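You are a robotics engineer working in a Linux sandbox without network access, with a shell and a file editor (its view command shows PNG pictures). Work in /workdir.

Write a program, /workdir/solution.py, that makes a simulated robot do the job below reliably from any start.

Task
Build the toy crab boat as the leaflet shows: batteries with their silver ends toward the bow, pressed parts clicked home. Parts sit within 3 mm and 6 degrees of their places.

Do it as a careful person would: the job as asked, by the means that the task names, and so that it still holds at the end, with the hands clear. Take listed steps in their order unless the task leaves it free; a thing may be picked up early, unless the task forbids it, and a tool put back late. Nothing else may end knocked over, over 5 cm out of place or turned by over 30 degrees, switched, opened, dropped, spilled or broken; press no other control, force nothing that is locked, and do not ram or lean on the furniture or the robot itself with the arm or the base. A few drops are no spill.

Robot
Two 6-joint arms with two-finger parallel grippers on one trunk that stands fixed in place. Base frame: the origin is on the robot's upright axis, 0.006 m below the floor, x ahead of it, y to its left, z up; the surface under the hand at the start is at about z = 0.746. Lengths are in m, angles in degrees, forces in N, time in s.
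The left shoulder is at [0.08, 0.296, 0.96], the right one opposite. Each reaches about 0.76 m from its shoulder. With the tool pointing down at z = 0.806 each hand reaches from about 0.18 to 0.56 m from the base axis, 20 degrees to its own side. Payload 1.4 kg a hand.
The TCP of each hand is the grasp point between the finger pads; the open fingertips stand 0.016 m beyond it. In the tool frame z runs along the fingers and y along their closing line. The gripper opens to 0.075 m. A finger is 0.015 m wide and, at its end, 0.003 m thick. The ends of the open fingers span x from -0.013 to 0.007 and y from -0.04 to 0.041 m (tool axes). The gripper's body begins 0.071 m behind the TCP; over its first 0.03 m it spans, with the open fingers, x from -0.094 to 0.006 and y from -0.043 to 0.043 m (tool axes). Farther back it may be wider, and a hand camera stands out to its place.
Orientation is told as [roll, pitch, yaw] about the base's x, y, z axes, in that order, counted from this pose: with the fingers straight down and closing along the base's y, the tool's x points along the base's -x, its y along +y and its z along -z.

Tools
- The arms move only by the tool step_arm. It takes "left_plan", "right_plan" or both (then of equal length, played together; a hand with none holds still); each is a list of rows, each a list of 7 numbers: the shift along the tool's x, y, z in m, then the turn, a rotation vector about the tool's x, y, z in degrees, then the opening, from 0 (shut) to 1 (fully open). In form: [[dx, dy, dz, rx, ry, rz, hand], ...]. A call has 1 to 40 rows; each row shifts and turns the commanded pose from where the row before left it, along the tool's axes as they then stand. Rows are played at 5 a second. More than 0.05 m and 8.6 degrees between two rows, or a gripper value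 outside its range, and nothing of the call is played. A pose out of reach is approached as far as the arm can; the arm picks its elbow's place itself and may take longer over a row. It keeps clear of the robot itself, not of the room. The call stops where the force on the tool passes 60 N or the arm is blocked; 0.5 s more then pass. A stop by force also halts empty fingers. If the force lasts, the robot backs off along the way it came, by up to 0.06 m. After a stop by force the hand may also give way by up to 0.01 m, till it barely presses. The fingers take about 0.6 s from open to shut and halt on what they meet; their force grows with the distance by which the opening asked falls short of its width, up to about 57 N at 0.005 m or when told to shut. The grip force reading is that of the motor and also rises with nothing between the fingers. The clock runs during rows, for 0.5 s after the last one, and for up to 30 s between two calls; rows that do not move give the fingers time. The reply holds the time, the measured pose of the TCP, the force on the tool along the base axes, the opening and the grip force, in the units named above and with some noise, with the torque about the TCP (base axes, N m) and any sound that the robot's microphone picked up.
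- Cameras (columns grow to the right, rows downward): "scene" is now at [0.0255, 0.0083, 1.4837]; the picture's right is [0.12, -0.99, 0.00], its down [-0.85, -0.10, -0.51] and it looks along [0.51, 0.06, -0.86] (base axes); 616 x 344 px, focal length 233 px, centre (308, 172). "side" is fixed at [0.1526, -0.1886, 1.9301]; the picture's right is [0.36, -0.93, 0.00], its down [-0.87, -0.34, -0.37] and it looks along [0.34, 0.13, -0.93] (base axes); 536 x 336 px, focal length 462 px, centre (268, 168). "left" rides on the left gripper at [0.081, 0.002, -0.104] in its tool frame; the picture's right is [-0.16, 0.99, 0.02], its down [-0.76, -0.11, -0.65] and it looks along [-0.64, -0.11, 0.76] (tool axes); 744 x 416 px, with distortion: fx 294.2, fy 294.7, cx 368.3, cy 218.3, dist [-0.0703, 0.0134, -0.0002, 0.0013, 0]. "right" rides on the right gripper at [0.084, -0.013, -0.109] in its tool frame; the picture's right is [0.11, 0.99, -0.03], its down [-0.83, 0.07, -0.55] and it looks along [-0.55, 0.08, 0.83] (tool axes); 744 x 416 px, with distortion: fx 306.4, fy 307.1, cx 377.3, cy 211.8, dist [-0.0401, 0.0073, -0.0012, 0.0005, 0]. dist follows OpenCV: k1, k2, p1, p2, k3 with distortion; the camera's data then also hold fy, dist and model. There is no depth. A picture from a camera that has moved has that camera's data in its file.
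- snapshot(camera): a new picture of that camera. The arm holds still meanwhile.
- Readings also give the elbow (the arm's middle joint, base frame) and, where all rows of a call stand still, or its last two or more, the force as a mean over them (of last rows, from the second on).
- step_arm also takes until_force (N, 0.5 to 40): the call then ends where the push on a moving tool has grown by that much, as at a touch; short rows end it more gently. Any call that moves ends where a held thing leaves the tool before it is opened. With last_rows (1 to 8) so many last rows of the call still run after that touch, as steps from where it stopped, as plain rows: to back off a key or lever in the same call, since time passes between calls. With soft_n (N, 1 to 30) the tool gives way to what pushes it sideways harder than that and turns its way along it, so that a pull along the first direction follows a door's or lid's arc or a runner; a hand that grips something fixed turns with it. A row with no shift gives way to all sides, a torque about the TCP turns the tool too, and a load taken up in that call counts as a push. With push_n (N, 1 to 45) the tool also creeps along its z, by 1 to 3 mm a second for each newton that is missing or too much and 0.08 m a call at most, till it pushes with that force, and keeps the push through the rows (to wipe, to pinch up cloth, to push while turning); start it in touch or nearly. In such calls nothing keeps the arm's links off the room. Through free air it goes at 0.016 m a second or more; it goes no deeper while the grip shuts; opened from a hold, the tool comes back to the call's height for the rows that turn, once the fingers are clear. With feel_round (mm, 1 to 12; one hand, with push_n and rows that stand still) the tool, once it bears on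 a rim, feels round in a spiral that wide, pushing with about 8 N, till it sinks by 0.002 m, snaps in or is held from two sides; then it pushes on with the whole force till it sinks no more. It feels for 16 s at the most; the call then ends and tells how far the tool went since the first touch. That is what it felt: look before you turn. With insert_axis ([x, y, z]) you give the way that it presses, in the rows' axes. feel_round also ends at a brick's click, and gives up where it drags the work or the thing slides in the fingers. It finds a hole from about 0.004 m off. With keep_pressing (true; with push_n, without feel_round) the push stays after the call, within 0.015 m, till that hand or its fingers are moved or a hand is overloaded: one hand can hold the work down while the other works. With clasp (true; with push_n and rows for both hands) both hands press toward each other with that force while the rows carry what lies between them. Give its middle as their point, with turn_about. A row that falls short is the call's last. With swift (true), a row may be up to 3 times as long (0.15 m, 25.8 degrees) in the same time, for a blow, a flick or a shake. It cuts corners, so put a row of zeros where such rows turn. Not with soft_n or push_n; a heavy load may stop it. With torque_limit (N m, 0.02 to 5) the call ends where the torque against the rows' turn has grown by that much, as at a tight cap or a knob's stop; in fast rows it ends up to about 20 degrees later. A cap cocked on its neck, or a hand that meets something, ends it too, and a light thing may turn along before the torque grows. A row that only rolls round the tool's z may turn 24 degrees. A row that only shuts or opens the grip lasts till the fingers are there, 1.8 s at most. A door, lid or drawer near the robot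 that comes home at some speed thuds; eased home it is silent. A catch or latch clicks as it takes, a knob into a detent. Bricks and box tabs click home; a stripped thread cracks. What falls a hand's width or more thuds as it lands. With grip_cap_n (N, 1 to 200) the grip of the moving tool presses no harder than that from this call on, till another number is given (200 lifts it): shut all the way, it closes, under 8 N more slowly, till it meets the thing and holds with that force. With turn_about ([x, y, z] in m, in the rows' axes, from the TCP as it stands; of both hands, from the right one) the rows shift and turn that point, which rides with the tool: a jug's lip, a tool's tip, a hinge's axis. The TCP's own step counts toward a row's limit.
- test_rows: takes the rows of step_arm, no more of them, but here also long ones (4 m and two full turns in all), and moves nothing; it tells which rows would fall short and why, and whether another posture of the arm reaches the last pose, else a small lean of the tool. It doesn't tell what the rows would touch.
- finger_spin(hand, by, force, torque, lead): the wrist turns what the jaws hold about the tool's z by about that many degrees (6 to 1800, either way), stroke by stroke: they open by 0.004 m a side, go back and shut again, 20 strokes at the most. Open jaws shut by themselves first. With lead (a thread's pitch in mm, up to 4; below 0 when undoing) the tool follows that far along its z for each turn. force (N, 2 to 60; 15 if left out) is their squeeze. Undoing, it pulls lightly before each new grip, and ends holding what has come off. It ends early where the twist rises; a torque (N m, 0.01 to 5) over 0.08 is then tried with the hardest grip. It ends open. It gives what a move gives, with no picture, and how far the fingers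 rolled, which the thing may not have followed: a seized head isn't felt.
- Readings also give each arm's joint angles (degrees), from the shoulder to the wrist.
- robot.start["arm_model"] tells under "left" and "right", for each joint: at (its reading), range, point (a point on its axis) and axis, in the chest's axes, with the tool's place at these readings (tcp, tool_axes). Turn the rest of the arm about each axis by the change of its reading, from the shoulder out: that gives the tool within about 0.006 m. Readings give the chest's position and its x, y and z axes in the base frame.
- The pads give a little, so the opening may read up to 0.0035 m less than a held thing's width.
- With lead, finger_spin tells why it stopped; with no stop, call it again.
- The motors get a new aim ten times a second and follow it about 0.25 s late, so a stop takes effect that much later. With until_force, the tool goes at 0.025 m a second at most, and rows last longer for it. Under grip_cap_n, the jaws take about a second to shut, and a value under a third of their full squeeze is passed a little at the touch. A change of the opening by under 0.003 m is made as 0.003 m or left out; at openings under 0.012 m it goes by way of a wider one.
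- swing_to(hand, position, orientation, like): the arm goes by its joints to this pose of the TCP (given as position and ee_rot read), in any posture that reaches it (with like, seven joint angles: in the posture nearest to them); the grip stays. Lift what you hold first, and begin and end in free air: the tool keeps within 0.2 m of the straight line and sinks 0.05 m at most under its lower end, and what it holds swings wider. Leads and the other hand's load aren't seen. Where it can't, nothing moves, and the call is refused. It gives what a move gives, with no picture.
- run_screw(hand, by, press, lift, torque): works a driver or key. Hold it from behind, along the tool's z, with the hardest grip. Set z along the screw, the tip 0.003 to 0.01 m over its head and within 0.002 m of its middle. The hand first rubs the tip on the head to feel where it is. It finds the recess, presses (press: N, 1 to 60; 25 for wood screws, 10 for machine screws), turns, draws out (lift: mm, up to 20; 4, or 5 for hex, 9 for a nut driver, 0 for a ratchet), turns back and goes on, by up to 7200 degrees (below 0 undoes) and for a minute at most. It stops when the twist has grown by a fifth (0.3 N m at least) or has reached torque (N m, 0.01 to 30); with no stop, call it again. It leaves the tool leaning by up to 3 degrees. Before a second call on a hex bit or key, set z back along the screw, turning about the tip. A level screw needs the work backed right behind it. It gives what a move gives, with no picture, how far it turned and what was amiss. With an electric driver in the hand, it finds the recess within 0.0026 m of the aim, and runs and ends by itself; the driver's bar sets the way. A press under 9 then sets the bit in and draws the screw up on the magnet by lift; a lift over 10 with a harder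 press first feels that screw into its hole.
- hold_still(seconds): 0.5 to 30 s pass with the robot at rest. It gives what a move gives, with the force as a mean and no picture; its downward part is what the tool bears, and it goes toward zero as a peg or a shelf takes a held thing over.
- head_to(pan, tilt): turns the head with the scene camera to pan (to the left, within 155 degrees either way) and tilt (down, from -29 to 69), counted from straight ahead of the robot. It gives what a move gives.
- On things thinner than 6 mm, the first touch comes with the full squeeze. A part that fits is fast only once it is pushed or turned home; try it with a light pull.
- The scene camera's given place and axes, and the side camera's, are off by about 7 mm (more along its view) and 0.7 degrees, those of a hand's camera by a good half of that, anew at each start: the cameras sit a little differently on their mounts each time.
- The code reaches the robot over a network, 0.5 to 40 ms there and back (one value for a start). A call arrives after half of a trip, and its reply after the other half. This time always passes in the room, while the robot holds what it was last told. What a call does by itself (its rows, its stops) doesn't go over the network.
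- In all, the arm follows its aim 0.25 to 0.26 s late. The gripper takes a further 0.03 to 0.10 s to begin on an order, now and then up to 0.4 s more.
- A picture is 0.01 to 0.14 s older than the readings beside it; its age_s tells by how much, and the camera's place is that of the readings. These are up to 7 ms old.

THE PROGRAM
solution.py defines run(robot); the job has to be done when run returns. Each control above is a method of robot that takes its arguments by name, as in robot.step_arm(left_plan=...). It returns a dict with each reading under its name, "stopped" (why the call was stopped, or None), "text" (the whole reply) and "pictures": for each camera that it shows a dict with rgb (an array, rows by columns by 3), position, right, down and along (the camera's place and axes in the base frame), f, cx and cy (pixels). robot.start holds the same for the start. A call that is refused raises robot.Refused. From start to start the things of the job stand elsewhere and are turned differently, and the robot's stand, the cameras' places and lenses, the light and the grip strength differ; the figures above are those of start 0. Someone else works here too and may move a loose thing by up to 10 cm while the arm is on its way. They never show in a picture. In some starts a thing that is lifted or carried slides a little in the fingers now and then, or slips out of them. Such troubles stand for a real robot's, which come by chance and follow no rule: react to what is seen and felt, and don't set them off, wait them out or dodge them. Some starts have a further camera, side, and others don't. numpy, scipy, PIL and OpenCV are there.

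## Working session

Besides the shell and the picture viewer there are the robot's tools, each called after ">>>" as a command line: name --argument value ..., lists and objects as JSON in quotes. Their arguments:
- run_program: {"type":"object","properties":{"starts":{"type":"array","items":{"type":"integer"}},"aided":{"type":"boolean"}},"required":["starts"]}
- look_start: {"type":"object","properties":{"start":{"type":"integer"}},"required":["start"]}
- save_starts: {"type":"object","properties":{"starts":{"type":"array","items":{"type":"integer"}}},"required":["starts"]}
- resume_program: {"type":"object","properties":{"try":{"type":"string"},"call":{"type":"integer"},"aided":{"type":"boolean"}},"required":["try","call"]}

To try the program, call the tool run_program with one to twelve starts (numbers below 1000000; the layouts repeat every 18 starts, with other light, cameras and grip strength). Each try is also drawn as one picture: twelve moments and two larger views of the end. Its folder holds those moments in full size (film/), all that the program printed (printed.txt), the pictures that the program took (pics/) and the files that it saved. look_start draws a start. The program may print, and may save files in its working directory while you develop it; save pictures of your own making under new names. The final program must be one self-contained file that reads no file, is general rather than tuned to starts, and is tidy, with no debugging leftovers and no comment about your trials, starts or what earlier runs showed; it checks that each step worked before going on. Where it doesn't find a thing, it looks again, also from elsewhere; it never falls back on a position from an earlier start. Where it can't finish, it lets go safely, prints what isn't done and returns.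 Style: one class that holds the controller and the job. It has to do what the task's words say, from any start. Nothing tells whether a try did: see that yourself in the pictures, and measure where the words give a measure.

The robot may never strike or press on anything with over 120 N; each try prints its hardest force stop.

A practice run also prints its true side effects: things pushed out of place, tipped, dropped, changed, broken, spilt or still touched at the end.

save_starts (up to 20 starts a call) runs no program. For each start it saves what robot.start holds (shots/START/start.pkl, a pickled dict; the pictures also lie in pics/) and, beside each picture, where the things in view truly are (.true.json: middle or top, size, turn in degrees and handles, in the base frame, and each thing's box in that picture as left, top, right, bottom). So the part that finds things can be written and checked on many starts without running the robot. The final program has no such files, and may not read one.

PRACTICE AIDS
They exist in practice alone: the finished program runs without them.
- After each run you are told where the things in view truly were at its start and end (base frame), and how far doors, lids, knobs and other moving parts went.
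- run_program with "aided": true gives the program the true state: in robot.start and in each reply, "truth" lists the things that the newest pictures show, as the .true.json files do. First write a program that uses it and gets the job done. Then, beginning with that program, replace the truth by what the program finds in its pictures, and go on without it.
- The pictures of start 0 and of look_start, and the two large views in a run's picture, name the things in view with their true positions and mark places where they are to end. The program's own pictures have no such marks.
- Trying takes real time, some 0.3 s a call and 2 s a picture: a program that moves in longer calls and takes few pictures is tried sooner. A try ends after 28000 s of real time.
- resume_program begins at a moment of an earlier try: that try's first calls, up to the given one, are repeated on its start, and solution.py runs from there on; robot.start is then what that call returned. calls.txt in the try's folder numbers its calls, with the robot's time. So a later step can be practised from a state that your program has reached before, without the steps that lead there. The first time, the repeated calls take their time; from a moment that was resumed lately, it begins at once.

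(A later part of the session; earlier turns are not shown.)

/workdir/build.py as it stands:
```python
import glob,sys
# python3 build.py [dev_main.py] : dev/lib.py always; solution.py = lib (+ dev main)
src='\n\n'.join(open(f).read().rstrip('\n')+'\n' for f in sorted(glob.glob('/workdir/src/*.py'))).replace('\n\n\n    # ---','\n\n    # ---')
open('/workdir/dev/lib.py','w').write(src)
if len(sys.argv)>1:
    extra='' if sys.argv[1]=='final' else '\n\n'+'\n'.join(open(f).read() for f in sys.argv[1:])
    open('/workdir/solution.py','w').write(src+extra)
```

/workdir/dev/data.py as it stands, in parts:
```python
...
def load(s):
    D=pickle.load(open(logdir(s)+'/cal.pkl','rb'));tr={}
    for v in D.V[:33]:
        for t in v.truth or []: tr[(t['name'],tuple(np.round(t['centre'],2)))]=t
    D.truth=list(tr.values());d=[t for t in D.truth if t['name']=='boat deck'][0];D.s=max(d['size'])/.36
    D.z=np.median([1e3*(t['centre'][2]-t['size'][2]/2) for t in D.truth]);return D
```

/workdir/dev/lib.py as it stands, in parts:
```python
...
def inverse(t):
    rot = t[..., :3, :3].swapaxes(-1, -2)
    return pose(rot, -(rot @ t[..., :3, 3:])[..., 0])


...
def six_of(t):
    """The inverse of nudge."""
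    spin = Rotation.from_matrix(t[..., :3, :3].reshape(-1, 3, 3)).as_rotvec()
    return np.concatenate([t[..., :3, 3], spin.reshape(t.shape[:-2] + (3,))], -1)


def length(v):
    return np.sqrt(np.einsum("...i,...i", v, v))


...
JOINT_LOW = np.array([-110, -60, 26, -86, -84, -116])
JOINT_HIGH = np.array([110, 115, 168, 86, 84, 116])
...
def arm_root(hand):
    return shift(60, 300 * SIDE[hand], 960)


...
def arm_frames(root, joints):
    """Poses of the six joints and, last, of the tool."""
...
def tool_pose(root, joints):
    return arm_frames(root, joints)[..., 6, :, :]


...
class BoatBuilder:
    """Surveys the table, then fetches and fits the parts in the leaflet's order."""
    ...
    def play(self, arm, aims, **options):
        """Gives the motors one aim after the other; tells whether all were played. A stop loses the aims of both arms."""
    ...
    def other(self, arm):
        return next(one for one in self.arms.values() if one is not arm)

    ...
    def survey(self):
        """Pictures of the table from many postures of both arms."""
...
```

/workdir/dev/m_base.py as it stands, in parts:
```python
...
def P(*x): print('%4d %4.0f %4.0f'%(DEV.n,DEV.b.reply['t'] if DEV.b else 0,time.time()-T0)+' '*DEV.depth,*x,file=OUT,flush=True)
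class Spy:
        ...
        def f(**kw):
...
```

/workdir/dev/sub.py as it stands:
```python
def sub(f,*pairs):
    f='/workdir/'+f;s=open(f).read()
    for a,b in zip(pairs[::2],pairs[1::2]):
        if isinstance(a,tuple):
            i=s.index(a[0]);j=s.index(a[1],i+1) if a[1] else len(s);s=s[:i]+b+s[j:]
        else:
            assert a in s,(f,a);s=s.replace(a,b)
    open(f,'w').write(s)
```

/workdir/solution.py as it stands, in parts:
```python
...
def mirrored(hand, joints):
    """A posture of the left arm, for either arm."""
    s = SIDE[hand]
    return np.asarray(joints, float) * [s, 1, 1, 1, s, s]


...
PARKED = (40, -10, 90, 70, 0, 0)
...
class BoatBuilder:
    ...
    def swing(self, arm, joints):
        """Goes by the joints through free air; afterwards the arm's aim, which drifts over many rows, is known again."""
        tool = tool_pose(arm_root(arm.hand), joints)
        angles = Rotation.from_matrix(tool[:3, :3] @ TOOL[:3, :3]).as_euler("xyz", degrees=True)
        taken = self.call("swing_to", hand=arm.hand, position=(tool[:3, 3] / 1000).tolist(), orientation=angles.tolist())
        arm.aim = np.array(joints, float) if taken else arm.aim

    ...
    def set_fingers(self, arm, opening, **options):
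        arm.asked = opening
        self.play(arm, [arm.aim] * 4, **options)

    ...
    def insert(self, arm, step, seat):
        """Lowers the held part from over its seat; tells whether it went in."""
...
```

View /workdir/dev/v.png

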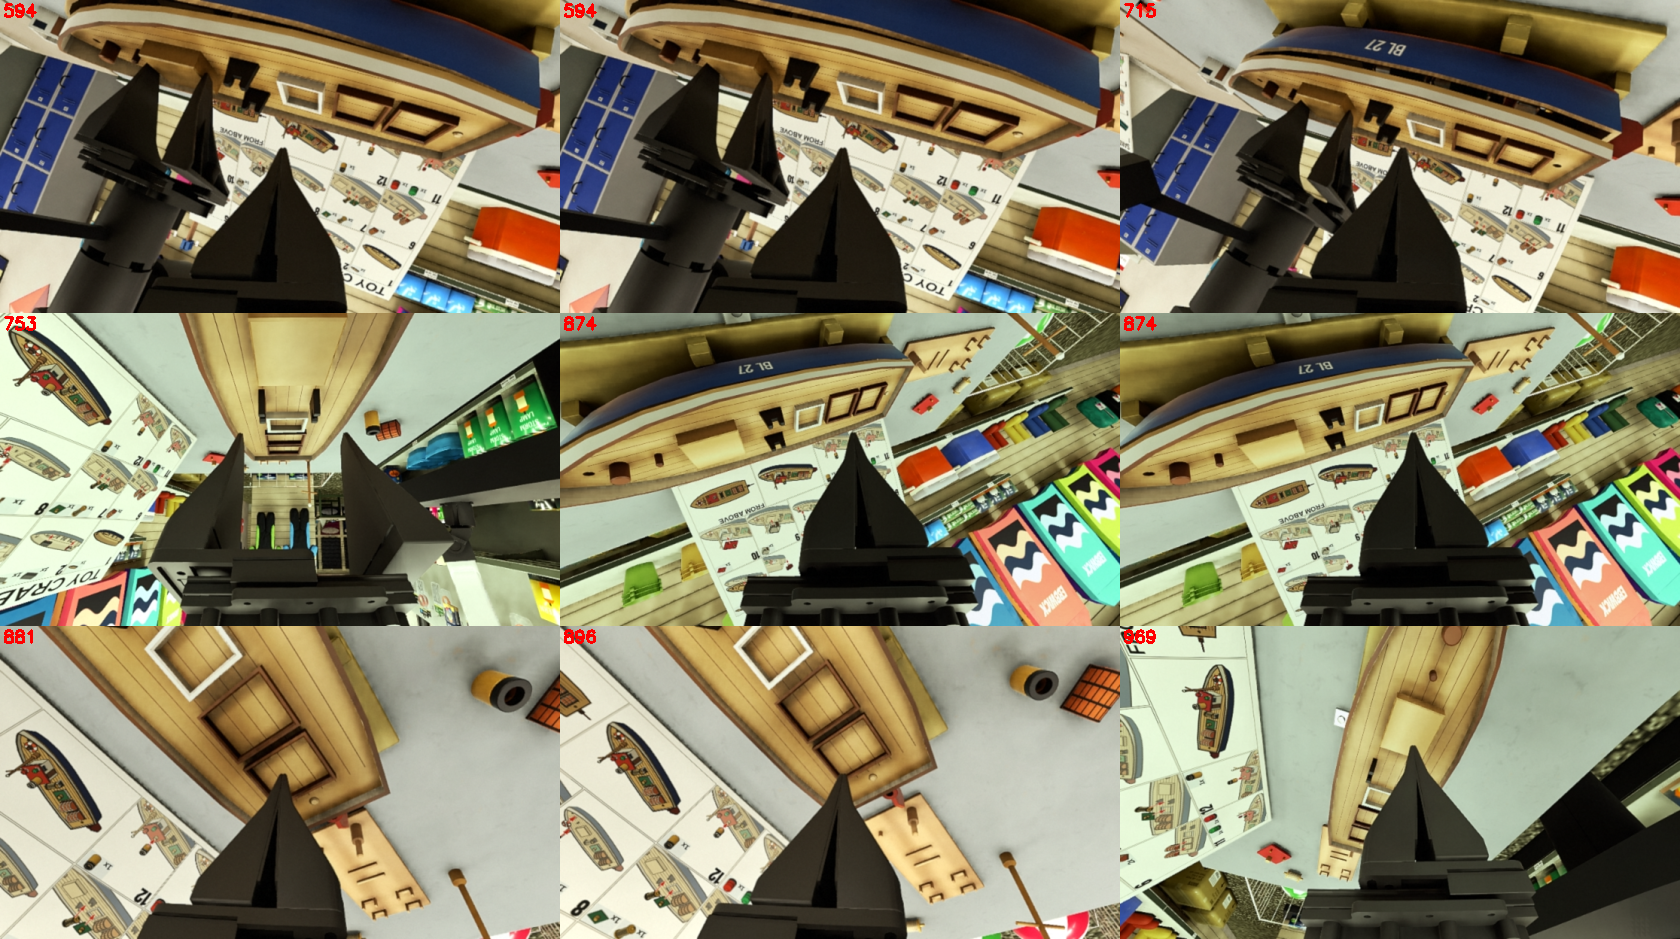

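```bash
cd /workdir; for f in $(ls -d runs/0[12][0-9]_* | awk -F_ '!s[$1]++'); do grep -l -i -E "stir|wiggle|spiral|feel_round|dither" $f/solution.py; done; grep -n -i -E "def (stir|wiggle|feel|insert)" -A22 runs/022*/solution.py | cut -d- -f3- | head -60; dev/l1 034_start34 554 895 | grep settle | tr '\n' ';'; dev/l1 034_start34 1644 1795 | cut -c1-110 | head -50
```

```text
runs/022_start14/solution.py:1892:    def insert(self, arm, part, step, seat):
        """Lowers the held part from over its seat; tells whether it went in."""
        entry, point = step.entry * self.scale, seat[:3, 3]
        self.bow(arm, point, entry - 4 - self.height_over(arm, seat))
        if self.height_over(arm, seat) > entry - 2:
            self.push(arm, point, np.outer([1, 2, 2], -Z), arm.aim)
        if self.height_over(arm, seat) > entry - 1.5:
            return False
        if self.height_over(arm, seat) > step.drop + 2:
            self.slide(arm, shift(z=step.drop - self.height_over(arm, seat)) @ self.tool(arm), 3)
        return True

    def press_home(self, arm, point):
        """Presses harder and harder, till something clicks."""
        before, aim, last = self.clicks, arm.aim, 0
        for force in (3, 7, 12, 18, 26, 36):
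            if self.clicks == before:
                self.push(arm, point, np.outer([*np.linspace(last, force, 4), force], -Z), aim)
                last = force
        self.push(arm, point, np.outer(np.linspace(last, 0, 5), -Z), aim)
        return self.clicks > before

    def seat(self, part, step, move):

runs/022_start16/solution.py:1892:    def insert(self, arm, part, step, seat):
        """Lowers the held part from over its seat; tells whether it went in."""
        entry, point = step.entry * self.scale, seat[:3, 3]
        self.bow(arm, point, entry - 4 - self.height_over(arm, seat))
        if self.height_over(arm, seat) > entry - 2:
            self.push(arm, point, np.outer([1, 2, 2], -Z), arm.aim)
        if self.height_over(arm, seat) > entry - 1.5:
            return False
        if self.height_over(arm, seat) > step.drop + 2:
            self.slide(arm, shift(z=step.drop - self.height_over(arm, seat)) @ self.tool(arm), 3)
        return True

    def press_home(self, arm, point):
        """Presses harder and harder, till something clicks."""
        before, aim, last = self.clicks, arm.aim, 0
        for force in (3, 7, 12, 18, 26, 36):
            if self.clicks == before:
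                self.push(arm, point, np.outer([*np.linspace(last, force, 4), force], -Z), aim)
                last = force
        self.push(arm, point, np.outer(np.linspace(last, 0, 5), -Z), aim)
        return self.clicks > before

    def seat(self, part, step, move):
597 settle 10 2.1;606 settle 7 1.3;621 settle 10 8.2;633 settle 10 5.1;645 settle 10 8.8;660 settle 10 9.8;672 settle 10 6.3;684 settle 10 1.6;701 settle 10 2.5;713 settle 10 2.5;725 settle 10 0.7;749 settle 10 1.7;766 settle 10 3.7;774 settle 6 0.8;801 settle 5 1.5;825 settle 10 2.6;833 settle 6 1.4;847 settle 9 1.0;862 settle 10 2.4;874 settle 10 4.0;1644 boat [0 0 0]
1644 misfit [0 0 0 0 0 0]
1644 ===== deck True
1644 ===== creel
1644 pick creel [298 122.6 -0.4] up[0 -0 1] hd-47 left c11 w39 op55 tilt 25>25 to[498.1 1.2 75.6]
1649 refit [65] [199] mv [1 -1.3 0.4] 0.5 c
1657 picked True op 39.0 32.4
1664 refit [64 67] [318 1029] mv [-1 1 -0.7] 1.0 c [-0.3 -0.1 0.2] [0.5 -0.1 -0.3] [-0.2 -0.1 0.3]
1668 refit [59 64] [315 1001] mv [-1 1.3 -0.9] 0.5 c [-0.3 -0 0.1] [0.5 -0.1 -0.4] [-0.1 -0 0.1]
1675 settle 7 1.3
1677 inserted False [0.6 -0.2 5.2 -0.3 -0.6 -0.7] entry 5.5
1680 refit [58 63] [312 1009] mv [-0.9 1.3 -0.8] 0.8 c [-0.3 -0.1 0.2] [0.6 -0.1 -0.4] [-0.1 -0 0.2]
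1690 settle 10 2.3
1692 refit [59 64] [319 1005] mv [-1 1.3 -0.9] 0.9 c [-0.3 -0 0.1] [0.5 -0.1 -0.3] [-0.1 -0 0.1]
1702 settle 10 1.5
1704 inserted False [1.2 0.6 5.1 0 -1.1 -1.2] entry 5.5
1707 refit [58 64] [313 1008] mv [-1 1.4 -0.9] 0.7 c [-0.4 0.1 -0.1] [0.5 -0.1 -0.5] [-0.1 0 -0]
1710 inserted False [0.9 1.1 5 -0.1 0 -0.5] entry 5.5
1715 refit [47 61] [342 898] mv [-0.5 1.2 -0.9] 1.7 c [-0.1 0.1 0.1] [0 -0.2 0.6] [0.1 0.2 0.2]
1722 inserted False [0.6 0.2 4.5 0 -1.5 -0.1] entry 5.5
1725 refit [42 59] [343 926] mv [-0.5 1.3 -1.1] 3.4 c [-0 0.2 -0.1] [0 -0.2 0.4] [0.1 0.2 -0]
1735 settle 10 6.2
1737 refit [49 61] [341 890] mv [-0.5 1.1 -1] 2.2 c [0 0.1 0.1] [0 -0.3 0.7] [0.1 0.3 0.2]
1744 settle 7 1.4
1746 inserted False [0.1 -0.2 4.6 0.9 -0.5 -0.6] entry 5.5
1749 refit [46 61] [336 914] mv [-0.6 1.3 -1] 1.5 c [-0.1 0.3 -0.1] [0 -0.4 0.5] [0 0.3 -0.1]
1754 inserted False [1.1 -1.1 6.1 0.3 0.3 0.2] entry 5.5
1760 refit [53 60] [249 1032] mv [-0.7 1 -0.9] 1.2 c [-0.2 -0.1 0.2] [0.4 -0 0.1] [-0 -0 0.2]
1767 settle 7 0.8
1769 inserted False [-1.1 -4.2 4.9 0.2 0.7 0.2] entry 5.5
1772 refit [58 60] [245 1023] mv [-0.7 1 -0.7] 2.0 c [-0.2 -0.2 0.2] [0.5 -0 -0.1] [-0.1 -0.1 0.2]
1777 inserted False [-0 0.9 4.8 1.1 -0.5 -0.5] entry 5.5
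1780 refit [58 60] [249 1008] mv [-0.6 1.2 -0.8] 1.3 c [-0.2 -0 0.1] [0.3 -0.1 0] [-0 -0.1 0.1]
1788 settle 8 0.8
1790 inserted True [0.3 -0.6 0.7 0.8 0 0.2] entry 5.5
1795 refit [62 64] [228 1124] mv [0 0 -0] 0.4 c [-0.1 -0.2 -0.1] [0.2 0 0.1] [-0 -0 0.2]
1795 misfit [-0 0.1 -0.2 0.2 -0.1 0.3]
1795 ===== creel True
1795 ===== creel
1795 pick creel [428.8 -408.4 0] up[-0 -0 1] hd-74 right c12 w39 op55 tilt 34>35 to[496.3 42 76.9]
```

```bash
cd /workdir; cat > dev/m_t.py <<'E'
import pickle,os,time
def run(robot):
    START=int(os.getcwd().split('start')[-1].split('_')[0]);b=BoatBuilder(robot);V=b.survey();b.robot=b.reply=None
    pickle.dump((b,V,robot.start.get('truth')),open('raw.pkl','wb'));b.robot=robot
    rng=np.random.default_rng(START);L=[];a=b.arms[['left','right'][START%2]];o=b.other(a)
    def probe(q):
        s=six_of(inverse(tool_pose(arm_root(a.hand),a.aim))@tool_pose(arm_root(a.hand),q))
        try: t=robot.test_rows(**{a.hand+'_plan':[[*(s[:3]/1000),*np.degrees(s[3:]),0]]})['text']
        except robot.Refused as e: t='REF '+str(e)
        L.append((a.hand,q,o.aim,o.joints,t))
    def draw(h,n):
        q=rng.uniform(JOINT_LOW+3,JOINT_HIGH-3,(n,6));q=q[(abs(q[:,4])<60)&(q[:,2]+q[:,3]<220)];T=tool_pose(arm_root(h),q);k=(T[:,2,2]<0.1)&(T[:,2,3]>750)&(T[:,0,3]>150);return q[k],T[k,:3,3]
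    q,p=draw(a.hand,400000);k=(p[:,0]<380)&(abs(p[:,1])<500)&(p[:,2]<rng.choice([800,950],len(p)))
    for x in q[k][:250]: probe(x)
    qo,po=draw(o.hand,400000);k=(abs(po-(480,0,1010))<(60,120,40)).all(1)&(abs(qo[:,5])<100)
    for y,c in list(zip(qo[k],po[k]))[:4]:
        b.play(o,[y]*3);F=arm_frames(arm_root(o.hand),o.aim)[3:,:3,3];G=arm_frames(arm_root(a.hand),q)[:,3:,:3,3];d=length(G[:,:,None]-F).min((1,2))
        for x in q[(d>70)&(d<190)&(p[:,0]>380)][:70]: probe(x)
    pickle.dump(L,open('probe.pkl','wb'))
E
python3 build.py dev/m_t.py
```

```text
(no output)
```

>>> run_program --starts '[21,22,23,27,29,31,35,26]' --aided true

```text
start 21: the program crashed; ended at 101 s after 70 calls; force stops 0; side effects: none; picture: runs/035_start21/film.png
truly, at the start (base frame, m): ballast bar middle [0.497, 0.19, 0.756], turned 72.0 degrees; toy creel middle [0.364, 0.424, 0.761], turned -90.0 degrees; toy creel middle [0.36, 0.27, 0.761], turned -122.0 degrees; fish hatch middle [0.435, 0.189, 0.758], turned -8.0 degrees; winch drum middle [0.668, 0.135, 0.759], turned 89.0 degrees; wheelhouse middle [0.7, -0.26, 0.77], turned 138.0 degrees; smoke stack middle [0.433, -0.323, 0.766], turned -31.0 degrees; boat mast middle [0.699, -0.023, 0.819], turned -86.0 degrees; life ring middle [0.419, -0.526, 0.753], turned 103.0 degrees; boat rudder middle [0.613, 0.381, 0.779], turned -1.0 degrees; battery middle [0.682, 0.418, 0.755], turned -22.0 degrees; battery middle [0.505, 0.278, 0.755], turned -43.0 degrees; boat motor middle [0.322, 0.185, 0.757], turned 139.0 degrees; boat deck middle [0.39, -0.063, 0.76], turned -89.0 degrees; cabin roof middle [0.604, -0.355, 0.76], turned 11.0 degrees; red side light middle [0.542, -0.469, 0.754],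 turned 79.0 degrees
truly, at the end (base frame, m): ballast bar middle [0.497, 0.19, 0.756], turned 72.0 degrees; toy creel middle [0.364, 0.424, 0.761], turned -90.0 degrees; toy creel middle [0.36, 0.27, 0.761], turned -122.0 degrees; fish hatch middle [0.435, 0.189, 0.758], turned -8.0 degrees; winch drum middle [0.668, 0.135, 0.759], turned 89.0 degrees; wheelhouse middle [0.7, -0.26, 0.77], turned 138.0 degrees; smoke stack middle [0.433, -0.323, 0.766], turned -31.0 degrees; boat mast middle [0.699, -0.023, 0.819], turned -86.0 degrees; life ring middle [0.419, -0.526, 0.753], turned 103.0 degrees; boat rudder middle [0.613, 0.381, 0.779], turned -1.0 degrees; battery middle [0.682, 0.418, 0.755], turned -22.0 degrees; battery middle [0.505, 0.278, 0.755], turned -43.0 degrees; boat motor middle [0.322, 0.185, 0.757], turned 139.0 degrees; boat deck middle [0.39, -0.063, 0.76], turned -89.0 degrees; cabin roof middle [0.604, -0.355, 0.76], turned 11.0 degrees; red side light middle [0.542, -0.469, 0.754], turned 79.0 degrees
Traceback (most recent call last):
  File "solution.py", line 2618, in run
    pickle.dump((b,V,robot.start.get('truth')),open('raw.pkl','wb'));b.robot=robot
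    ~~~~~~~~~~~^^^^^^^^^^^^^^^^^^^^^^^^^^^^^^^^^^^^^^^^^^^^^^^^^^^^^
_pickle.PicklingError: Can't pickle <class '<run_path>.BoatBuilder'>: import of module '<run_path>' failed

start 22: the program crashed; ended at 101 s after 70 calls; force stops 0; side effects: none; picture: runs/035_start22/film.png
truly, at the start (base frame, m): ballast bar middle [0.379, 0.305, 0.744], turned -123.0 degrees; toy creel middle [0.598, 0.55, 0.749], turned -57.0 degrees; toy creel middle [0.322, 0.39, 0.749], turned 32.0 degrees; fish hatch middle [0.374, 0.175, 0.746], turned -115.0 degrees; winch drum middle [0.443, 0.242, 0.747], turned 39.0 degrees; wheelhouse middle [0.714, -0.222, 0.757], turned -60.0 degrees; smoke stack middle [0.471, -0.365, 0.754], turned -113.0 degrees; boat mast middle [0.574, 0.397, 0.81], turned 36.0 degrees; life ring middle [0.532, -0.304, 0.741], turned 51.0 degrees; boat rudder middle [0.461, 0.318, 0.757], turned -97.0 degrees; battery middle [0.35, 0.237, 0.743], turned -146.0 degrees; battery middle [0.63, 0.433, 0.743], turned -11.0 degrees; boat motor middle [0.529, 0.224, 0.745], turned 31.0 degrees; boat deck middle [0.403, -0.051, 0.748], turned -70.0 degrees; cabin roof middle [0.535, -0.521, 0.748], turned -176.0 degrees; red side light middle [0.624, -0.352, 0.743], turned -128.0 degrees
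truly, at the end (base frame, m): ballast bar middle [0.379, 0.305, 0.744], turned -123.0 degrees; toy creel middle [0.598, 0.55, 0.749], turned -57.0 degrees; toy creel middle [0.322, 0.39, 0.749], turned 32.0 degrees; fish hatch middle [0.374, 0.175, 0.746], turned -115.0 degrees; winch drum middle [0.443, 0.242, 0.747], turned 39.0 degrees; wheelhouse middle [0.714, -0.222, 0.757], turned -60.0 degrees; smoke stack middle [0.471, -0.365, 0.754], turned -113.0 degrees; boat mast middle [0.574, 0.397, 0.81], turned 36.0 degrees; life ring middle [0.532, -0.304, 0.741], turned 51.0 degrees; boat rudder middle [0.461, 0.318, 0.757], turned -97.0 degrees; battery middle [0.35, 0.237, 0.743], turned -146.0 degrees; battery middle [0.63, 0.433, 0.743], turned -11.0 degrees; boat motor middle [0.529, 0.224, 0.745], turned 31.0 degrees; boat deck middle [0.403, -0.051, 0.748], turned -70.0 degrees; cabin roof middle [0.535, -0.521, 0.748], turned -176.0 degrees; red side light middle [0.624, -0.352, 0.743], turned -128.0 degrees
Traceback (most recent call last):
  File "solution.py", line 2618, in run
    pickle.dump((b,V,robot.start.get('truth')),open('raw.pkl','wb'));b.robot=robot
    ~~~~~~~~~~~^^^^^^^^^^^^^^^^^^^^^^^^^^^^^^^^^^^^^^^^^^^^^^^^^^^^^
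_pickle.PicklingError: Can't pickle <class '<run_path>.BoatBuilder'>: import of module '<run_path>' failed

start 23: the program crashed; ended at 103 s after 70 calls; force stops 0; side effects: none; picture: runs/035_start23/film.png
truly, at the start (base frame, m): ballast bar middle [0.662, -0.022, 0.743], turned -72.0 degrees; toy creel middle [0.334, 0.213, 0.748], turned 180.0 degrees; toy creel middle [0.717, 0.404, 0.748], turned 33.0 degrees; fish hatch middle [0.348, 0.335, 0.745], turned -9.0 degrees; winch drum middle [0.664, 0.076, 0.746], turned 86.0 degrees; wheelhouse middle [0.705, -0.238, 0.757], turned 174.0 degrees; smoke stack middle [0.459, -0.207, 0.753], turned -3.0 degrees; boat mast middle [0.399, 0.121, 0.805], turned -114.0 degrees; life ring middle [0.407, -0.427, 0.739], turned 153.0 degrees; boat rudder middle [0.423, 0.252, 0.757], turned -12.0 degrees; battery middle [0.706, 0.303, 0.742], turned -178.0 degrees; battery middle [0.705, 0.238, 0.742], turned 45.0 degrees; boat motor middle [0.479, 0.17, 0.744], turned -82.0 degrees; boat deck middle [0.361, -0.121, 0.747], turned -89.0 degrees; cabin roof middle [0.462, -0.606, 0.746], turned 141.0 degrees; red side light middle [0.505, -0.426, 0.741], turned -130.0 degrees
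truly, at the end (base frame, m): ballast bar middle [0.662, -0.022, 0.743], turned -72.0 degrees; toy creel middle [0.334, 0.213, 0.748], turned 180.0 degrees; toy creel middle [0.717, 0.404, 0.748], turned 33.0 degrees; fish hatch middle [0.348, 0.335, 0.745], turned -9.0 degrees; winch drum middle [0.664, 0.076, 0.746], turned 86.0 degrees; wheelhouse middle [0.705, -0.238, 0.757], turned 174.0 degrees; smoke stack middle [0.459, -0.207, 0.753], turned -3.0 degrees; boat mast middle [0.399, 0.121, 0.805], turned -114.0 degrees; life ring middle [0.407, -0.427, 0.739], turned 153.0 degrees; boat rudder middle [0.423, 0.252, 0.757], turned -12.0 degrees; battery middle [0.706, 0.303, 0.742], turned -178.0 degrees; battery middle [0.705, 0.238, 0.742], turned 45.0 degrees; boat motor middle [0.479, 0.17, 0.744], turned -82.0 degrees; boat deck middle [0.361, -0.121, 0.747], turned -89.0 degrees; cabin roof middle [0.462, -0.606, 0.746], turned 141.0 degrees; red side light middle [0.505, -0.426, 0.741], turned -130.0 degrees
Traceback (most recent call last):
  File "solution.py", line 2618, in run
    pickle.dump((b,V,robot.start.get('truth')),open('raw.pkl','wb'));b.robot=robot
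    ~~~~~~~~~~~^^^^^^^^^^^^^^^^^^^^^^^^^^^^^^^^^^^^^^^^^^^^^^^^^^^^^
_pickle.PicklingError: Can't pickle <class '<run_path>.BoatBuilder'>: import of module '<run_path>' failed

start 27: the program crashed; ended at 100 s after 70 calls; force stops 0; side effects: none; picture: runs/035_start27/film.png
truly, at the start (base frame, m): ballast bar middle [0.412, 0.297, 0.756], turned 87.0 degrees; toy creel middle [0.351, 0.238, 0.761], turned 150.0 degrees; toy creel middle [0.378, 0.457, 0.761], turned -57.0 degrees; fish hatch middle [0.476, 0.332, 0.758], turned 126.0 degrees; winch drum middle [0.75, 0.405, 0.759], turned -154.0 degrees; wheelhouse middle [0.49, -0.36, 0.769], turned -23.0 degrees; smoke stack middle [0.402, -0.277, 0.766], turned -1.0 degrees; boat mast middle [0.704, 0.185, 0.816], turned 18.0 degrees; life ring middle [0.427, -0.09, 0.753], turned 8.0 degrees; boat rudder middle [0.519, 0.243, 0.753], turned -53.0 degrees; battery middle [0.703, 0.322, 0.755], turned -73.0 degrees; battery middle [0.315, 0.335, 0.755], turned -21.0 degrees; boat motor middle [0.763, 0.16, 0.757], turned -111.0 degrees; boat deck middle [0.342, -0.014, 0.76], turned -94.0 degrees; cabin roof middle [0.624, -0.42, 0.76], turned -37.0 degrees; red side light middle [0.502, -0.432, 0.754], turned -86.0 degrees
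truly, at the end (base frame, m): ballast bar middle [0.412, 0.297, 0.756], turned 87.0 degrees; toy creel middle [0.351, 0.238, 0.761], turned 150.0 degrees; toy creel middle [0.378, 0.457, 0.761], turned -57.0 degrees; fish hatch middle [0.476, 0.332, 0.758], turned 126.0 degrees; winch drum middle [0.75, 0.405, 0.759], turned -154.0 degrees; wheelhouse middle [0.49, -0.36, 0.769], turned -23.0 degrees; smoke stack middle [0.402, -0.277, 0.766], turned -1.0 degrees; boat mast middle [0.704, 0.185, 0.816], turned 18.0 degrees; life ring middle [0.427, -0.09, 0.753], turned 8.0 degrees; boat rudder middle [0.519, 0.243, 0.753], turned -53.0 degrees; battery middle [0.703, 0.322, 0.755], turned -73.0 degrees; battery middle [0.315, 0.335, 0.755], turned -21.0 degrees; boat motor middle [0.763, 0.16, 0.757], turned -111.0 degrees; boat deck middle [0.342, -0.014, 0.76], turned -94.0 degrees; cabin roof middle [0.624, -0.42, 0.76], turned -37.0 degrees; red side light middle [0.502, -0.432, 0.754], turned -86.0 degrees
Traceback (most recent call last):
  File "solution.py", line 2618, in run
    pickle.dump((b,V,robot.start.get('truth')),open('raw.pkl','wb'));b.robot=robot
    ~~~~~~~~~~~^^^^^^^^^^^^^^^^^^^^^^^^^^^^^^^^^^^^^^^^^^^^^^^^^^^^^
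_pickle.PicklingError: Can't pickle <class '<run_path>.BoatBuilder'>: import of module '<run_path>' failed

start 29: the program crashed; ended at 100 s after 70 calls; force stops 0; side effects: none; picture: runs/035_start29/film.png
truly, at the start (base frame, m): ballast bar middle [0.447, -0.079, 0.752], turned -120.0 degrees; toy creel middle [0.606, -0.711, 0.757], turned 161.0 degrees; toy creel middle [0.615, 0.183, 0.757], turned -12.0 degrees; fish hatch middle [0.404, 0.028, 0.754], turned -40.0 degrees; winch drum middle [0.771, 0.062, 0.755], turned 23.0 degrees; wheelhouse middle [0.456, 0.211, 0.765], turned 102.0 degrees; smoke stack middle [0.222, -0.521, 0.761], turned -68.0 degrees; boat mast middle [0.669, -0.059, 0.808], turned -75.0 degrees; life ring middle [0.257, -0.668, 0.749], turned -117.0 degrees; boat rudder middle [0.52, 0.082, 0.765], turned 83.0 degrees; battery middle [0.462, -0.019, 0.751], turned 160.0 degrees; battery middle [0.735, -0.127, 0.751], turned -103.0 degrees; boat motor middle [0.346, 0.098, 0.753], turned -168.0 degrees; boat deck middle [0.296, -0.298, 0.756], turned -108.0 degrees; cabin roof middle [0.528, -0.432, 0.756], turned 110.0 degrees; red side light middle [0.26, -0.524, 0.751], turned 85.0 degrees
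truly, at the end (base frame, m): ballast bar middle [0.447, -0.079, 0.752], turned -120.0 degrees; toy creel middle [0.606, -0.711, 0.757], turned 161.0 degrees; toy creel middle [0.615, 0.183, 0.757], turned -12.0 degrees; fish hatch middle [0.404, 0.028, 0.754], turned -40.0 degrees; winch drum middle [0.771, 0.062, 0.755], turned 23.0 degrees; wheelhouse middle [0.456, 0.211, 0.765], turned 102.0 degrees; smoke stack middle [0.222, -0.521, 0.761], turned -68.0 degrees; boat mast middle [0.669, -0.059, 0.808], turned -75.0 degrees; life ring middle [0.257, -0.668, 0.749], turned -117.0 degrees; boat rudder middle [0.52, 0.082, 0.765], turned 83.0 degrees; battery middle [0.462, -0.019, 0.751], turned 160.0 degrees; battery middle [0.735, -0.127, 0.751], turned -103.0 degrees; boat motor middle [0.346, 0.098, 0.753], turned -168.0 degrees; boat deck middle [0.296, -0.298, 0.756], turned -108.0 degrees; cabin roof middle [0.528, -0.432, 0.756], turned 110.0 degrees; red side light middle [0.26, -0.524, 0.751], turned 85.0 degrees
Traceback (most recent call last):
  File "solution.py", line 2618, in run
    pickle.dump((b,V,robot.start.get('truth')),open('raw.pkl','wb'));b.robot=robot
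    ~~~~~~~~~~~^^^^^^^^^^^^^^^^^^^^^^^^^^^^^^^^^^^^^^^^^^^^^^^^^^^^^
_pickle.PicklingError: Can't pickle <class '<run_path>.BoatBuilder'>: import of module '<run_path>' failed

start 31: the program crashed; ended at 102 s after 70 calls; force stops 0; side effects: none; picture: runs/035_start31/film.png
truly, at the start (base frame, m): ballast bar middle [0.427, 0.179, 0.742], turned -19.0 degrees; toy creel middle [0.613, 0.238, 0.747], turned -147.0 degrees; toy creel middle [0.372, 0.303, 0.747], turned -166.0 degrees; fish hatch middle [0.442, 0.117, 0.744], turned 175.0 degrees; winch drum middle [0.335, 0.106, 0.745], turned -71.0 degrees; wheelhouse middle [0.494, -0.487, 0.755], turned -116.0 degrees; smoke stack middle [0.56, -0.391, 0.751], turned 159.0 degrees; boat mast middle [0.478, 0.413, 0.798], turned -39.0 degrees; life ring middle [0.717, -0.449, 0.739], turned 173.0 degrees; boat rudder middle [0.546, 0.111, 0.755], turned 62.0 degrees; battery middle [0.671, 0.028, 0.741], turned -14.0 degrees; battery middle [0.659, 0.177, 0.741], turned -150.0 degrees; boat motor middle [0.559, 0.4, 0.743], turned -114.0 degrees; boat deck middle [0.372, -0.145, 0.746], turned -86.0 degrees; cabin roof middle [0.688, -0.318, 0.746], turned 50.0 degrees; red side light middle [0.29, -0.244, 0.741], turned 154.0 degrees
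truly, at the end (base frame, m): ballast bar middle [0.427, 0.179, 0.742], turned -19.0 degrees; toy creel middle [0.613, 0.238, 0.747], turned -147.0 degrees; toy creel middle [0.372, 0.303, 0.747], turned -166.0 degrees; fish hatch middle [0.442, 0.117, 0.744], turned 175.0 degrees; winch drum middle [0.335, 0.106, 0.745], turned -71.0 degrees; wheelhouse middle [0.494, -0.487, 0.755], turned -116.0 degrees; smoke stack middle [0.56, -0.391, 0.751], turned 159.0 degrees; boat mast middle [0.478, 0.413, 0.798], turned -39.0 degrees; life ring middle [0.717, -0.449, 0.739], turned 173.0 degrees; boat rudder middle [0.546, 0.111, 0.755], turned 62.0 degrees; battery middle [0.671, 0.028, 0.741], turned -14.0 degrees; battery middle [0.659, 0.177, 0.741], turned -150.0 degrees; boat motor middle [0.559, 0.4, 0.743], turned -114.0 degrees; boat deck middle [0.372, -0.145, 0.746], turned -86.0 degrees; cabin roof middle [0.688, -0.318, 0.746], turned 50.0 degrees; red side light middle [0.29, -0.244, 0.741], turned 154.0 degrees
Traceback (most recent call last):
  File "solution.py", line 2618, in run
    pickle.dump((b,V,robot.start.get('truth')),open('raw.pkl','wb'));b.robot=robot
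    ~~~~~~~~~~~^^^^^^^^^^^^^^^^^^^^^^^^^^^^^^^^^^^^^^^^^^^^^^^^^^^^^
_pickle.PicklingError: Can't pickle <class '<run_path>.BoatBuilder'>: import of module '<run_path>' failed

start 35: the program crashed; ended at 100 s after 70 calls; force stops 0; side effects: none; picture: runs/035_start35/film.png
truly, at the start (base frame, m): ballast bar middle [0.344, 0.305, 0.744], turned 72.0 degrees; toy creel middle [0.386, 0.221, 0.749], turned 130.0 degrees; toy creel middle [0.531, 0.279, 0.749], turned -47.0 degrees; fish hatch middle [0.504, 0.205, 0.746], turned -144.0 degrees; winch drum middle [0.694, 0.152, 0.747], turned 177.0 degrees; wheelhouse middle [0.678, -0.246, 0.758], turned 76.0 degrees; smoke stack middle [0.309, -0.137, 0.754], turned -141.0 degrees; boat mast middle [0.517, 0.24, 0.743], turned -127.0 degrees; life ring middle [0.528, -0.266, 0.741], turned -119.0 degrees; boat rudder middle [0.585, 0.31, 0.741], turned 75.0 degrees; battery middle [0.46, 0.399, 0.743], turned 62.0 degrees; battery middle [0.683, 0.037, 0.743], turned 113.0 degrees; boat motor middle [0.424, 0.313, 0.745], turned -66.0 degrees; boat deck middle [0.409, -0.083, 0.748], turned -92.0 degrees; cabin roof middle [0.46, -0.402, 0.748], turned -118.0 degrees; red side light middle [0.403, -0.316, 0.743], turned 42.0 degrees
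truly, at the end (base frame, m): ballast bar middle [0.344, 0.305, 0.744], turned 72.0 degrees; toy creel middle [0.386, 0.221, 0.749], turned 130.0 degrees; toy creel middle [0.531, 0.279, 0.749], turned -47.0 degrees; fish hatch middle [0.504, 0.205, 0.746], turned -144.0 degrees; winch drum middle [0.694, 0.152, 0.747], turned 177.0 degrees; wheelhouse middle [0.678, -0.246, 0.758], turned 76.0 degrees; smoke stack middle [0.309, -0.137, 0.754], turned -141.0 degrees; boat mast middle [0.517, 0.24, 0.743], turned -127.0 degrees; life ring middle [0.528, -0.266, 0.741], turned -119.0 degrees; boat rudder middle [0.585, 0.31, 0.741], turned 75.0 degrees; battery middle [0.46, 0.399, 0.743], turned 62.0 degrees; battery middle [0.683, 0.037, 0.743], turned 113.0 degrees; boat motor middle [0.424, 0.313, 0.745], turned -66.0 degrees; boat deck middle [0.409, -0.083, 0.748], turned -92.0 degrees; cabin roof middle [0.46, -0.402, 0.748], turned -118.0 degrees; red side light middle [0.403, -0.316, 0.743], turned 42.0 degrees
Traceback (most recent call last):
  File "solution.py", line 2618, in run
    pickle.dump((b,V,robot.start.get('truth')),open('raw.pkl','wb'));b.robot=robot
    ~~~~~~~~~~~^^^^^^^^^^^^^^^^^^^^^^^^^^^^^^^^^^^^^^^^^^^^^^^^^^^^^
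_pickle.PicklingError: Can't pickle <class '<run_path>.BoatBuilder'>: import of module '<run_path>' failed

start 26: the program crashed; ended at 101 s after 70 calls; force stops 0; side effects: none; picture: runs/035_start26/film.png
truly, at the start (base frame, m): ballast bar middle [0.397, 0.022, 0.753], turned -112.0 degrees; toy creel middle [0.383, -0.669, 0.758], turned -129.0 degrees; toy creel middle [0.373, 0.364, 0.758], turned 163.0 degrees; fish hatch middle [0.321, 0.293, 0.755], turned -119.0 degrees; winch drum middle [0.653, 0.045, 0.756], turned 157.0 degrees; wheelhouse middle [0.323, -0.539, 0.765], turned 79.0 degrees; smoke stack middle [0.66, -0.447, 0.762], turned -31.0 degrees; boat mast middle [0.465, 0.283, 0.807], turned 122.0 degrees; life ring middle [0.406, -0.483, 0.75], turned -37.0 degrees; boat rudder middle [0.4, 0.208, 0.765], turned 174.0 degrees; battery middle [0.61, 0.226, 0.759], turned 179.0 degrees; battery middle [0.394, 0.264, 0.752], turned -163.0 degrees; boat motor middle [0.34, 0.213, 0.754], turned -71.0 degrees; boat deck middle [0.383, -0.223, 0.757], turned -84.0 degrees; cabin roof middle [0.475, 0.114, 0.756], turned -14.0 degrees; red side light middle [0.504, -0.438, 0.751], turned -44.0 degrees
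truly, at the end (base frame, m): ballast bar middle [0.397, 0.022, 0.753], turned -112.0 degrees; toy creel middle [0.383, -0.669, 0.758], turned -129.0 degrees; toy creel middle [0.373, 0.364, 0.758], turned 163.0 degrees; fish hatch middle [0.321, 0.293, 0.755], turned -119.0 degrees; winch drum middle [0.653, 0.045, 0.756], turned 157.0 degrees; wheelhouse middle [0.323, -0.539, 0.765], turned 79.0 degrees; smoke stack middle [0.66, -0.447, 0.762], turned -31.0 degrees; boat mast middle [0.465, 0.283, 0.807], turned 122.0 degrees; life ring middle [0.406, -0.483, 0.75], turned -37.0 degrees; boat rudder middle [0.4, 0.208, 0.765], turned 174.0 degrees; battery middle [0.61, 0.226, 0.759], turned 179.0 degrees; battery middle [0.394, 0.264, 0.752], turned -163.0 degrees; boat motor middle [0.34, 0.213, 0.754], turned -71.0 degrees; boat deck middle [0.383, -0.223, 0.757], turned -84.0 degrees; cabin roof middle [0.475, 0.114, 0.756], turned -14.0 degrees; red side light middle [0.504, -0.438, 0.751], turned -44.0 degrees
Traceback (most recent call last):
  File "solution.py", line 2618, in run
    pickle.dump((b,V,robot.start.get('truth')),open('raw.pkl','wb'));b.robot=robot
    ~~~~~~~~~~~^^^^^^^^^^^^^^^^^^^^^^^^^^^^^^^^^^^^^^^^^^^^^^^^^^^^^
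_pickle.PicklingError: Can't pickle <class '<run_path>.BoatBuilder'>: import of module '<run_path>' failed
```

```bash
cd /workdir; cat > dev/t1.py <<'E'
from ck import *
import re,collections
L=sum((pickle.load(open(f,'rb')) for f in glob.glob('/workdir/runs/035*/probe.pkl')),[])
for t,n in collections.Counter(re.sub(r'-?[\d.]+|left|right','#',l[-1]) for l in L).most_common(14): print(n,t[35:230])
print(pickle.load(open('/workdir/runs/035_start21/raw.pkl','rb'))[2][:2])
E
python3 dev/t1.py
```

```text
Traceback (most recent call last):
  File "/workdir/dev/t1.py", line 5, in <module>
    print(pickle.load(open('/workdir/runs/035_start21/raw.pkl','rb'))[2][:2])
          ~~~~~~~~~~~^^^^^^^^^^^^^^^^^^^^^^^^^^^^^^^^^^^^^^^^^^^^^^^^
EOFError: Ran out of input
```

>>> save_starts --starts '[21,22,23,27,29,31,35,26,18,20,34]'

```text
shots/21: start.pkl, pics/000_scene.true.json, pics/000_right.true.json, pics/000_left.true.json, pics/000_side.true.json
shots/22: start.pkl, pics/000_scene.true.json, pics/000_right.true.json, pics/000_left.true.json, pics/000_side.true.json
shots/23: start.pkl, pics/000_scene.true.json, pics/000_right.true.json, pics/000_left.true.json, pics/000_side.true.json
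shots/27: start.pkl, pics/000_scene.true.json, pics/000_right.true.json, pics/000_left.true.json, pics/000_side.true.json
shots/29: start.pkl, pics/000_scene.true.json, pics/000_right.true.json, pics/000_left.true.json, pics/000_side.true.json
shots/31: start.pkl, pics/000_scene.true.json, pics/000_right.true.json, pics/000_left.true.json, pics/000_side.true.json
shots/35: start.pkl, pics/000_scene.true.json, pics/000_right.true.json, pics/000_left.true.json, pics/000_side.true.json
shots/26: start.pkl, pics/000_scene.true.json, pics/000_right.true.json, pics/000_left.true.json, pics/000_side.true.json
shots/18: start.pkl, pics/000_scene.true.json, pics/000_right.true.json, pics/000_left.true.json, pics/000_side.true.json
shots/20: start.pkl, pics/000_scene.true.json, pics/000_right.true.json, pics/000_left.true.json, pics/000_side.true.json
shots/34: start.pkl, pics/000_scene.true.json, pics/000_right.true.json, pics/000_left.true.json, pics/000_side.true.json
```

```bash
cd /workdir; python3 - <<'E'
import sys; sys.path.insert(0,'dev')
from sub import sub
sub('dev/m_t.py',";V=b.survey();b.robot=b.reply=None\n    pickle.dump((b,V,robot.start.get('truth')),open('raw.pkl','wb'));b.robot=robot\n","\n    for a in b.arms.values(): b.swing(a,mirrored(a.hand,PARKED));b.set_fingers(a,0)\n","[:250]","[:900]","[:4]:","[:14]:","b.play(o,[y]*3);","pickle.dump(L,open('probe.pkl','wb'));b.play(o,[y]*3);")
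E
python3 build.py dev/m_t.py; python3 -m py_compile solution.py
```

```text
(no output)
```

>>> run_program --starts '[0]' --aided true

```text
start 0: the program ran to its end; ended at 116 s after 1898 calls; force stops 0; side effects: none; picture: runs/037_start0/film.png
truly, at the start (base frame, m): ballast bar middle [0.644, 0.384, 0.754], turned 24.0 degrees; toy creel middle [0.693, 0.491, 0.76], turned 111.0 degrees; toy creel middle [0.281, 0.197, 0.76], turned 159.0 degrees; fish hatch middle [0.452, 0.214, 0.756], turned -97.0 degrees; winch drum middle [0.446, 0.352, 0.757], turned -23.0 degrees; wheelhouse middle [0.705, -0.082, 0.768], turned -152.0 degrees; smoke stack middle [0.356, -0.349, 0.764], turned 6.0 degrees; boat mast middle [0.435, 0.487, 0.815], turned 26.0 degrees; life ring middle [0.535, -0.385, 0.751], turned -4.0 degrees; boat rudder middle [0.35, 0.44, 0.768], turned 59.0 degrees; battery middle [0.35, 0.228, 0.753], turned -126.0 degrees; battery middle [0.32, 0.346, 0.753], turned -154.0 degrees; boat motor middle [0.425, 0.106, 0.755], turned -41.0 degrees; boat deck middle [0.348, -0.051, 0.759], turned 101.0 degrees; cabin roof middle [0.722, -0.496, 0.758], turned 48.0 degrees; red side light middle [0.52, -0.256, 0.753], turned -20.0 degrees
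truly, at the end (base frame, m): ballast bar middle [0.644, 0.384, 0.754], turned 24.0 degrees; toy creel middle [0.693, 0.491, 0.76], turned 111.0 degrees; toy creel middle [0.281, 0.197, 0.76], turned 159.0 degrees; fish hatch middle [0.452, 0.214, 0.756], turned -97.0 degrees; winch drum middle [0.446, 0.352, 0.757], turned -23.0 degrees; wheelhouse middle [0.705, -0.082, 0.768], turned -152.0 degrees; smoke stack middle [0.356, -0.349, 0.764], turned 6.0 degrees; boat mast middle [0.435, 0.487, 0.815], turned 26.0 degrees; life ring middle [0.535, -0.385, 0.751], turned -4.0 degrees; boat rudder middle [0.35, 0.44, 0.768], turned 59.0 degrees; battery middle [0.35, 0.228, 0.753], turned -126.0 degrees; battery middle [0.32, 0.346, 0.753], turned -154.0 degrees; boat motor middle [0.425, 0.106, 0.755], turned -41.0 degrees; boat deck middle [0.348, -0.051, 0.759], turned 101.0 degrees; cabin roof middle [0.722, -0.496, 0.758], turned 48.0 degrees; red side light middle [0.52, -0.256, 0.753], turned -20.0 degrees
```

```bash
cd /workdir; sed -i 's/035\*/036*/; $d' dev/t1.py; python3 dev/t1.py
```

```text
(no output)
```

```bash
cd /workdir; sed -i 's/036\*/037*/' dev/t1.py; python3 dev/t1.py
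```

```text
1153 
172  #: the arm would meet the other arm; short by # m and # degrees; no clear posture reaches the last pose from here; it does with the tool turned by [#, #, #] degrees about the base axes)
125  #: the arm would meet the robot's body; short by # m and # degrees; no clear posture reaches the last pose from here; it does with the tool turned by [#, #, #] degrees about the base axes)
118  #: the arm would meet the robot's body; short by # m and # degrees; no clear posture reaches the last pose from here)
94  #: the arm would meet the other arm; short by # m and # degrees; no clear posture reaches the last pose from here)
74  #: joint # at its end (# is at the shoulder); short by # m and # degrees; another posture of the arm reaches the last pose)
50  #: the arm would meet the other arm; short by # m and # degrees; another posture of the arm reaches the last pose)
44  #: joint # at its end (# is at the shoulder); short by # m and # degrees; no clear posture reaches the last pose from here)
24  #: the arm would meet the robot's body; short by # m and # degrees; another posture of the arm reaches the last pose)
22  #: joint # at its end (# is at the shoulder); short by # m and # degrees; no clear posture reaches the last pose from here; it does with the tool turned by [#, #, #] degrees about the base axes)
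2  #: joint #, # at its end (# is at the shoulder); short by # m and # degrees; no clear posture reaches the last pose from here)
2  #: joint #, # at its end (# is at the shoulder); short by # m and # degrees; no clear posture reaches the last pose from here; it does with the tool turned by [#, #, #] degrees about the base ax
```

```bash
cd /workdir; cat > dev/t1.py <<'E'
from ck import *
from scipy.optimize import minimize
L=pickle.load(open('/workdir/runs/037_start0/probe.pkl','rb'))
def lab(t,w): return 1 if w in t and 'no clear' in t else 0 if 'short' not in t else -1
def pts(h,q):
    F=arm_frames(arm_root(h),q);return dict(sh=F[:,1,:3,3],el=F[:,2,:3,3],j4=F[:,3,:3,3],j5=F[:,4,:3,3],tcp=F[:,6,:3,3]),F
q=np.array([l[1] for l in L[:900]]);y=np.array([lab(l[-1],'body') for l in L[:900]]);q,y=q[y>=0],y[y>=0];P,F=pts('left',q);print(len(y),y.sum())
def best(f):
    o=np.argsort(f);e=np.cumsum(1-y[o])+(y.sum()-np.cumsum(y[o]));return int(e.min()),round(f[o][e.argmin()]),round(f[y==1].max()),round(f[y==0].min())
for k,p in P.items(): print(k,best(p[:,0]),best(length(p[:,:2])))
im=np.full((500,1500,3),255,np.uint8)
for i,k in enumerate(('tcp','j5')):
    for p,c in zip(P[k],y):
        cv2.circle(im,(int(i*500+300-p[1]/2),int(250-p[0]/2)),2,(0,0,255) if c else (0,160,0),-1);cv2.circle(im,(int(i*500+100+p[0]*.8),int(490-(p[2]-740)/2)),2,(0,0,255) if c else (0,160,0),-1)
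for x,c in zip(q,y): cv2.circle(im,(int(1000+x[2]*2.8),int(250-x[3]*2.5)),2,(0,0,255) if c else (0,160,0),-1)
cv2.imwrite('/workdir/dev/v.png',im)
E
python3 dev/t1.py
```

```text
786 243
sh (166, 67, 80, 58) (176, 289, 326, 286)
el (244, -133, 331, -133) (184, 174, 585, 115)
j4 (184, 101, 379, 38) (176, 231, 644, 97)
j5 (162, 186, 320, 41) (182, 231, 587, 98)
tcp (165, 193, 364, 155) (225, 204, 537, 164)
```

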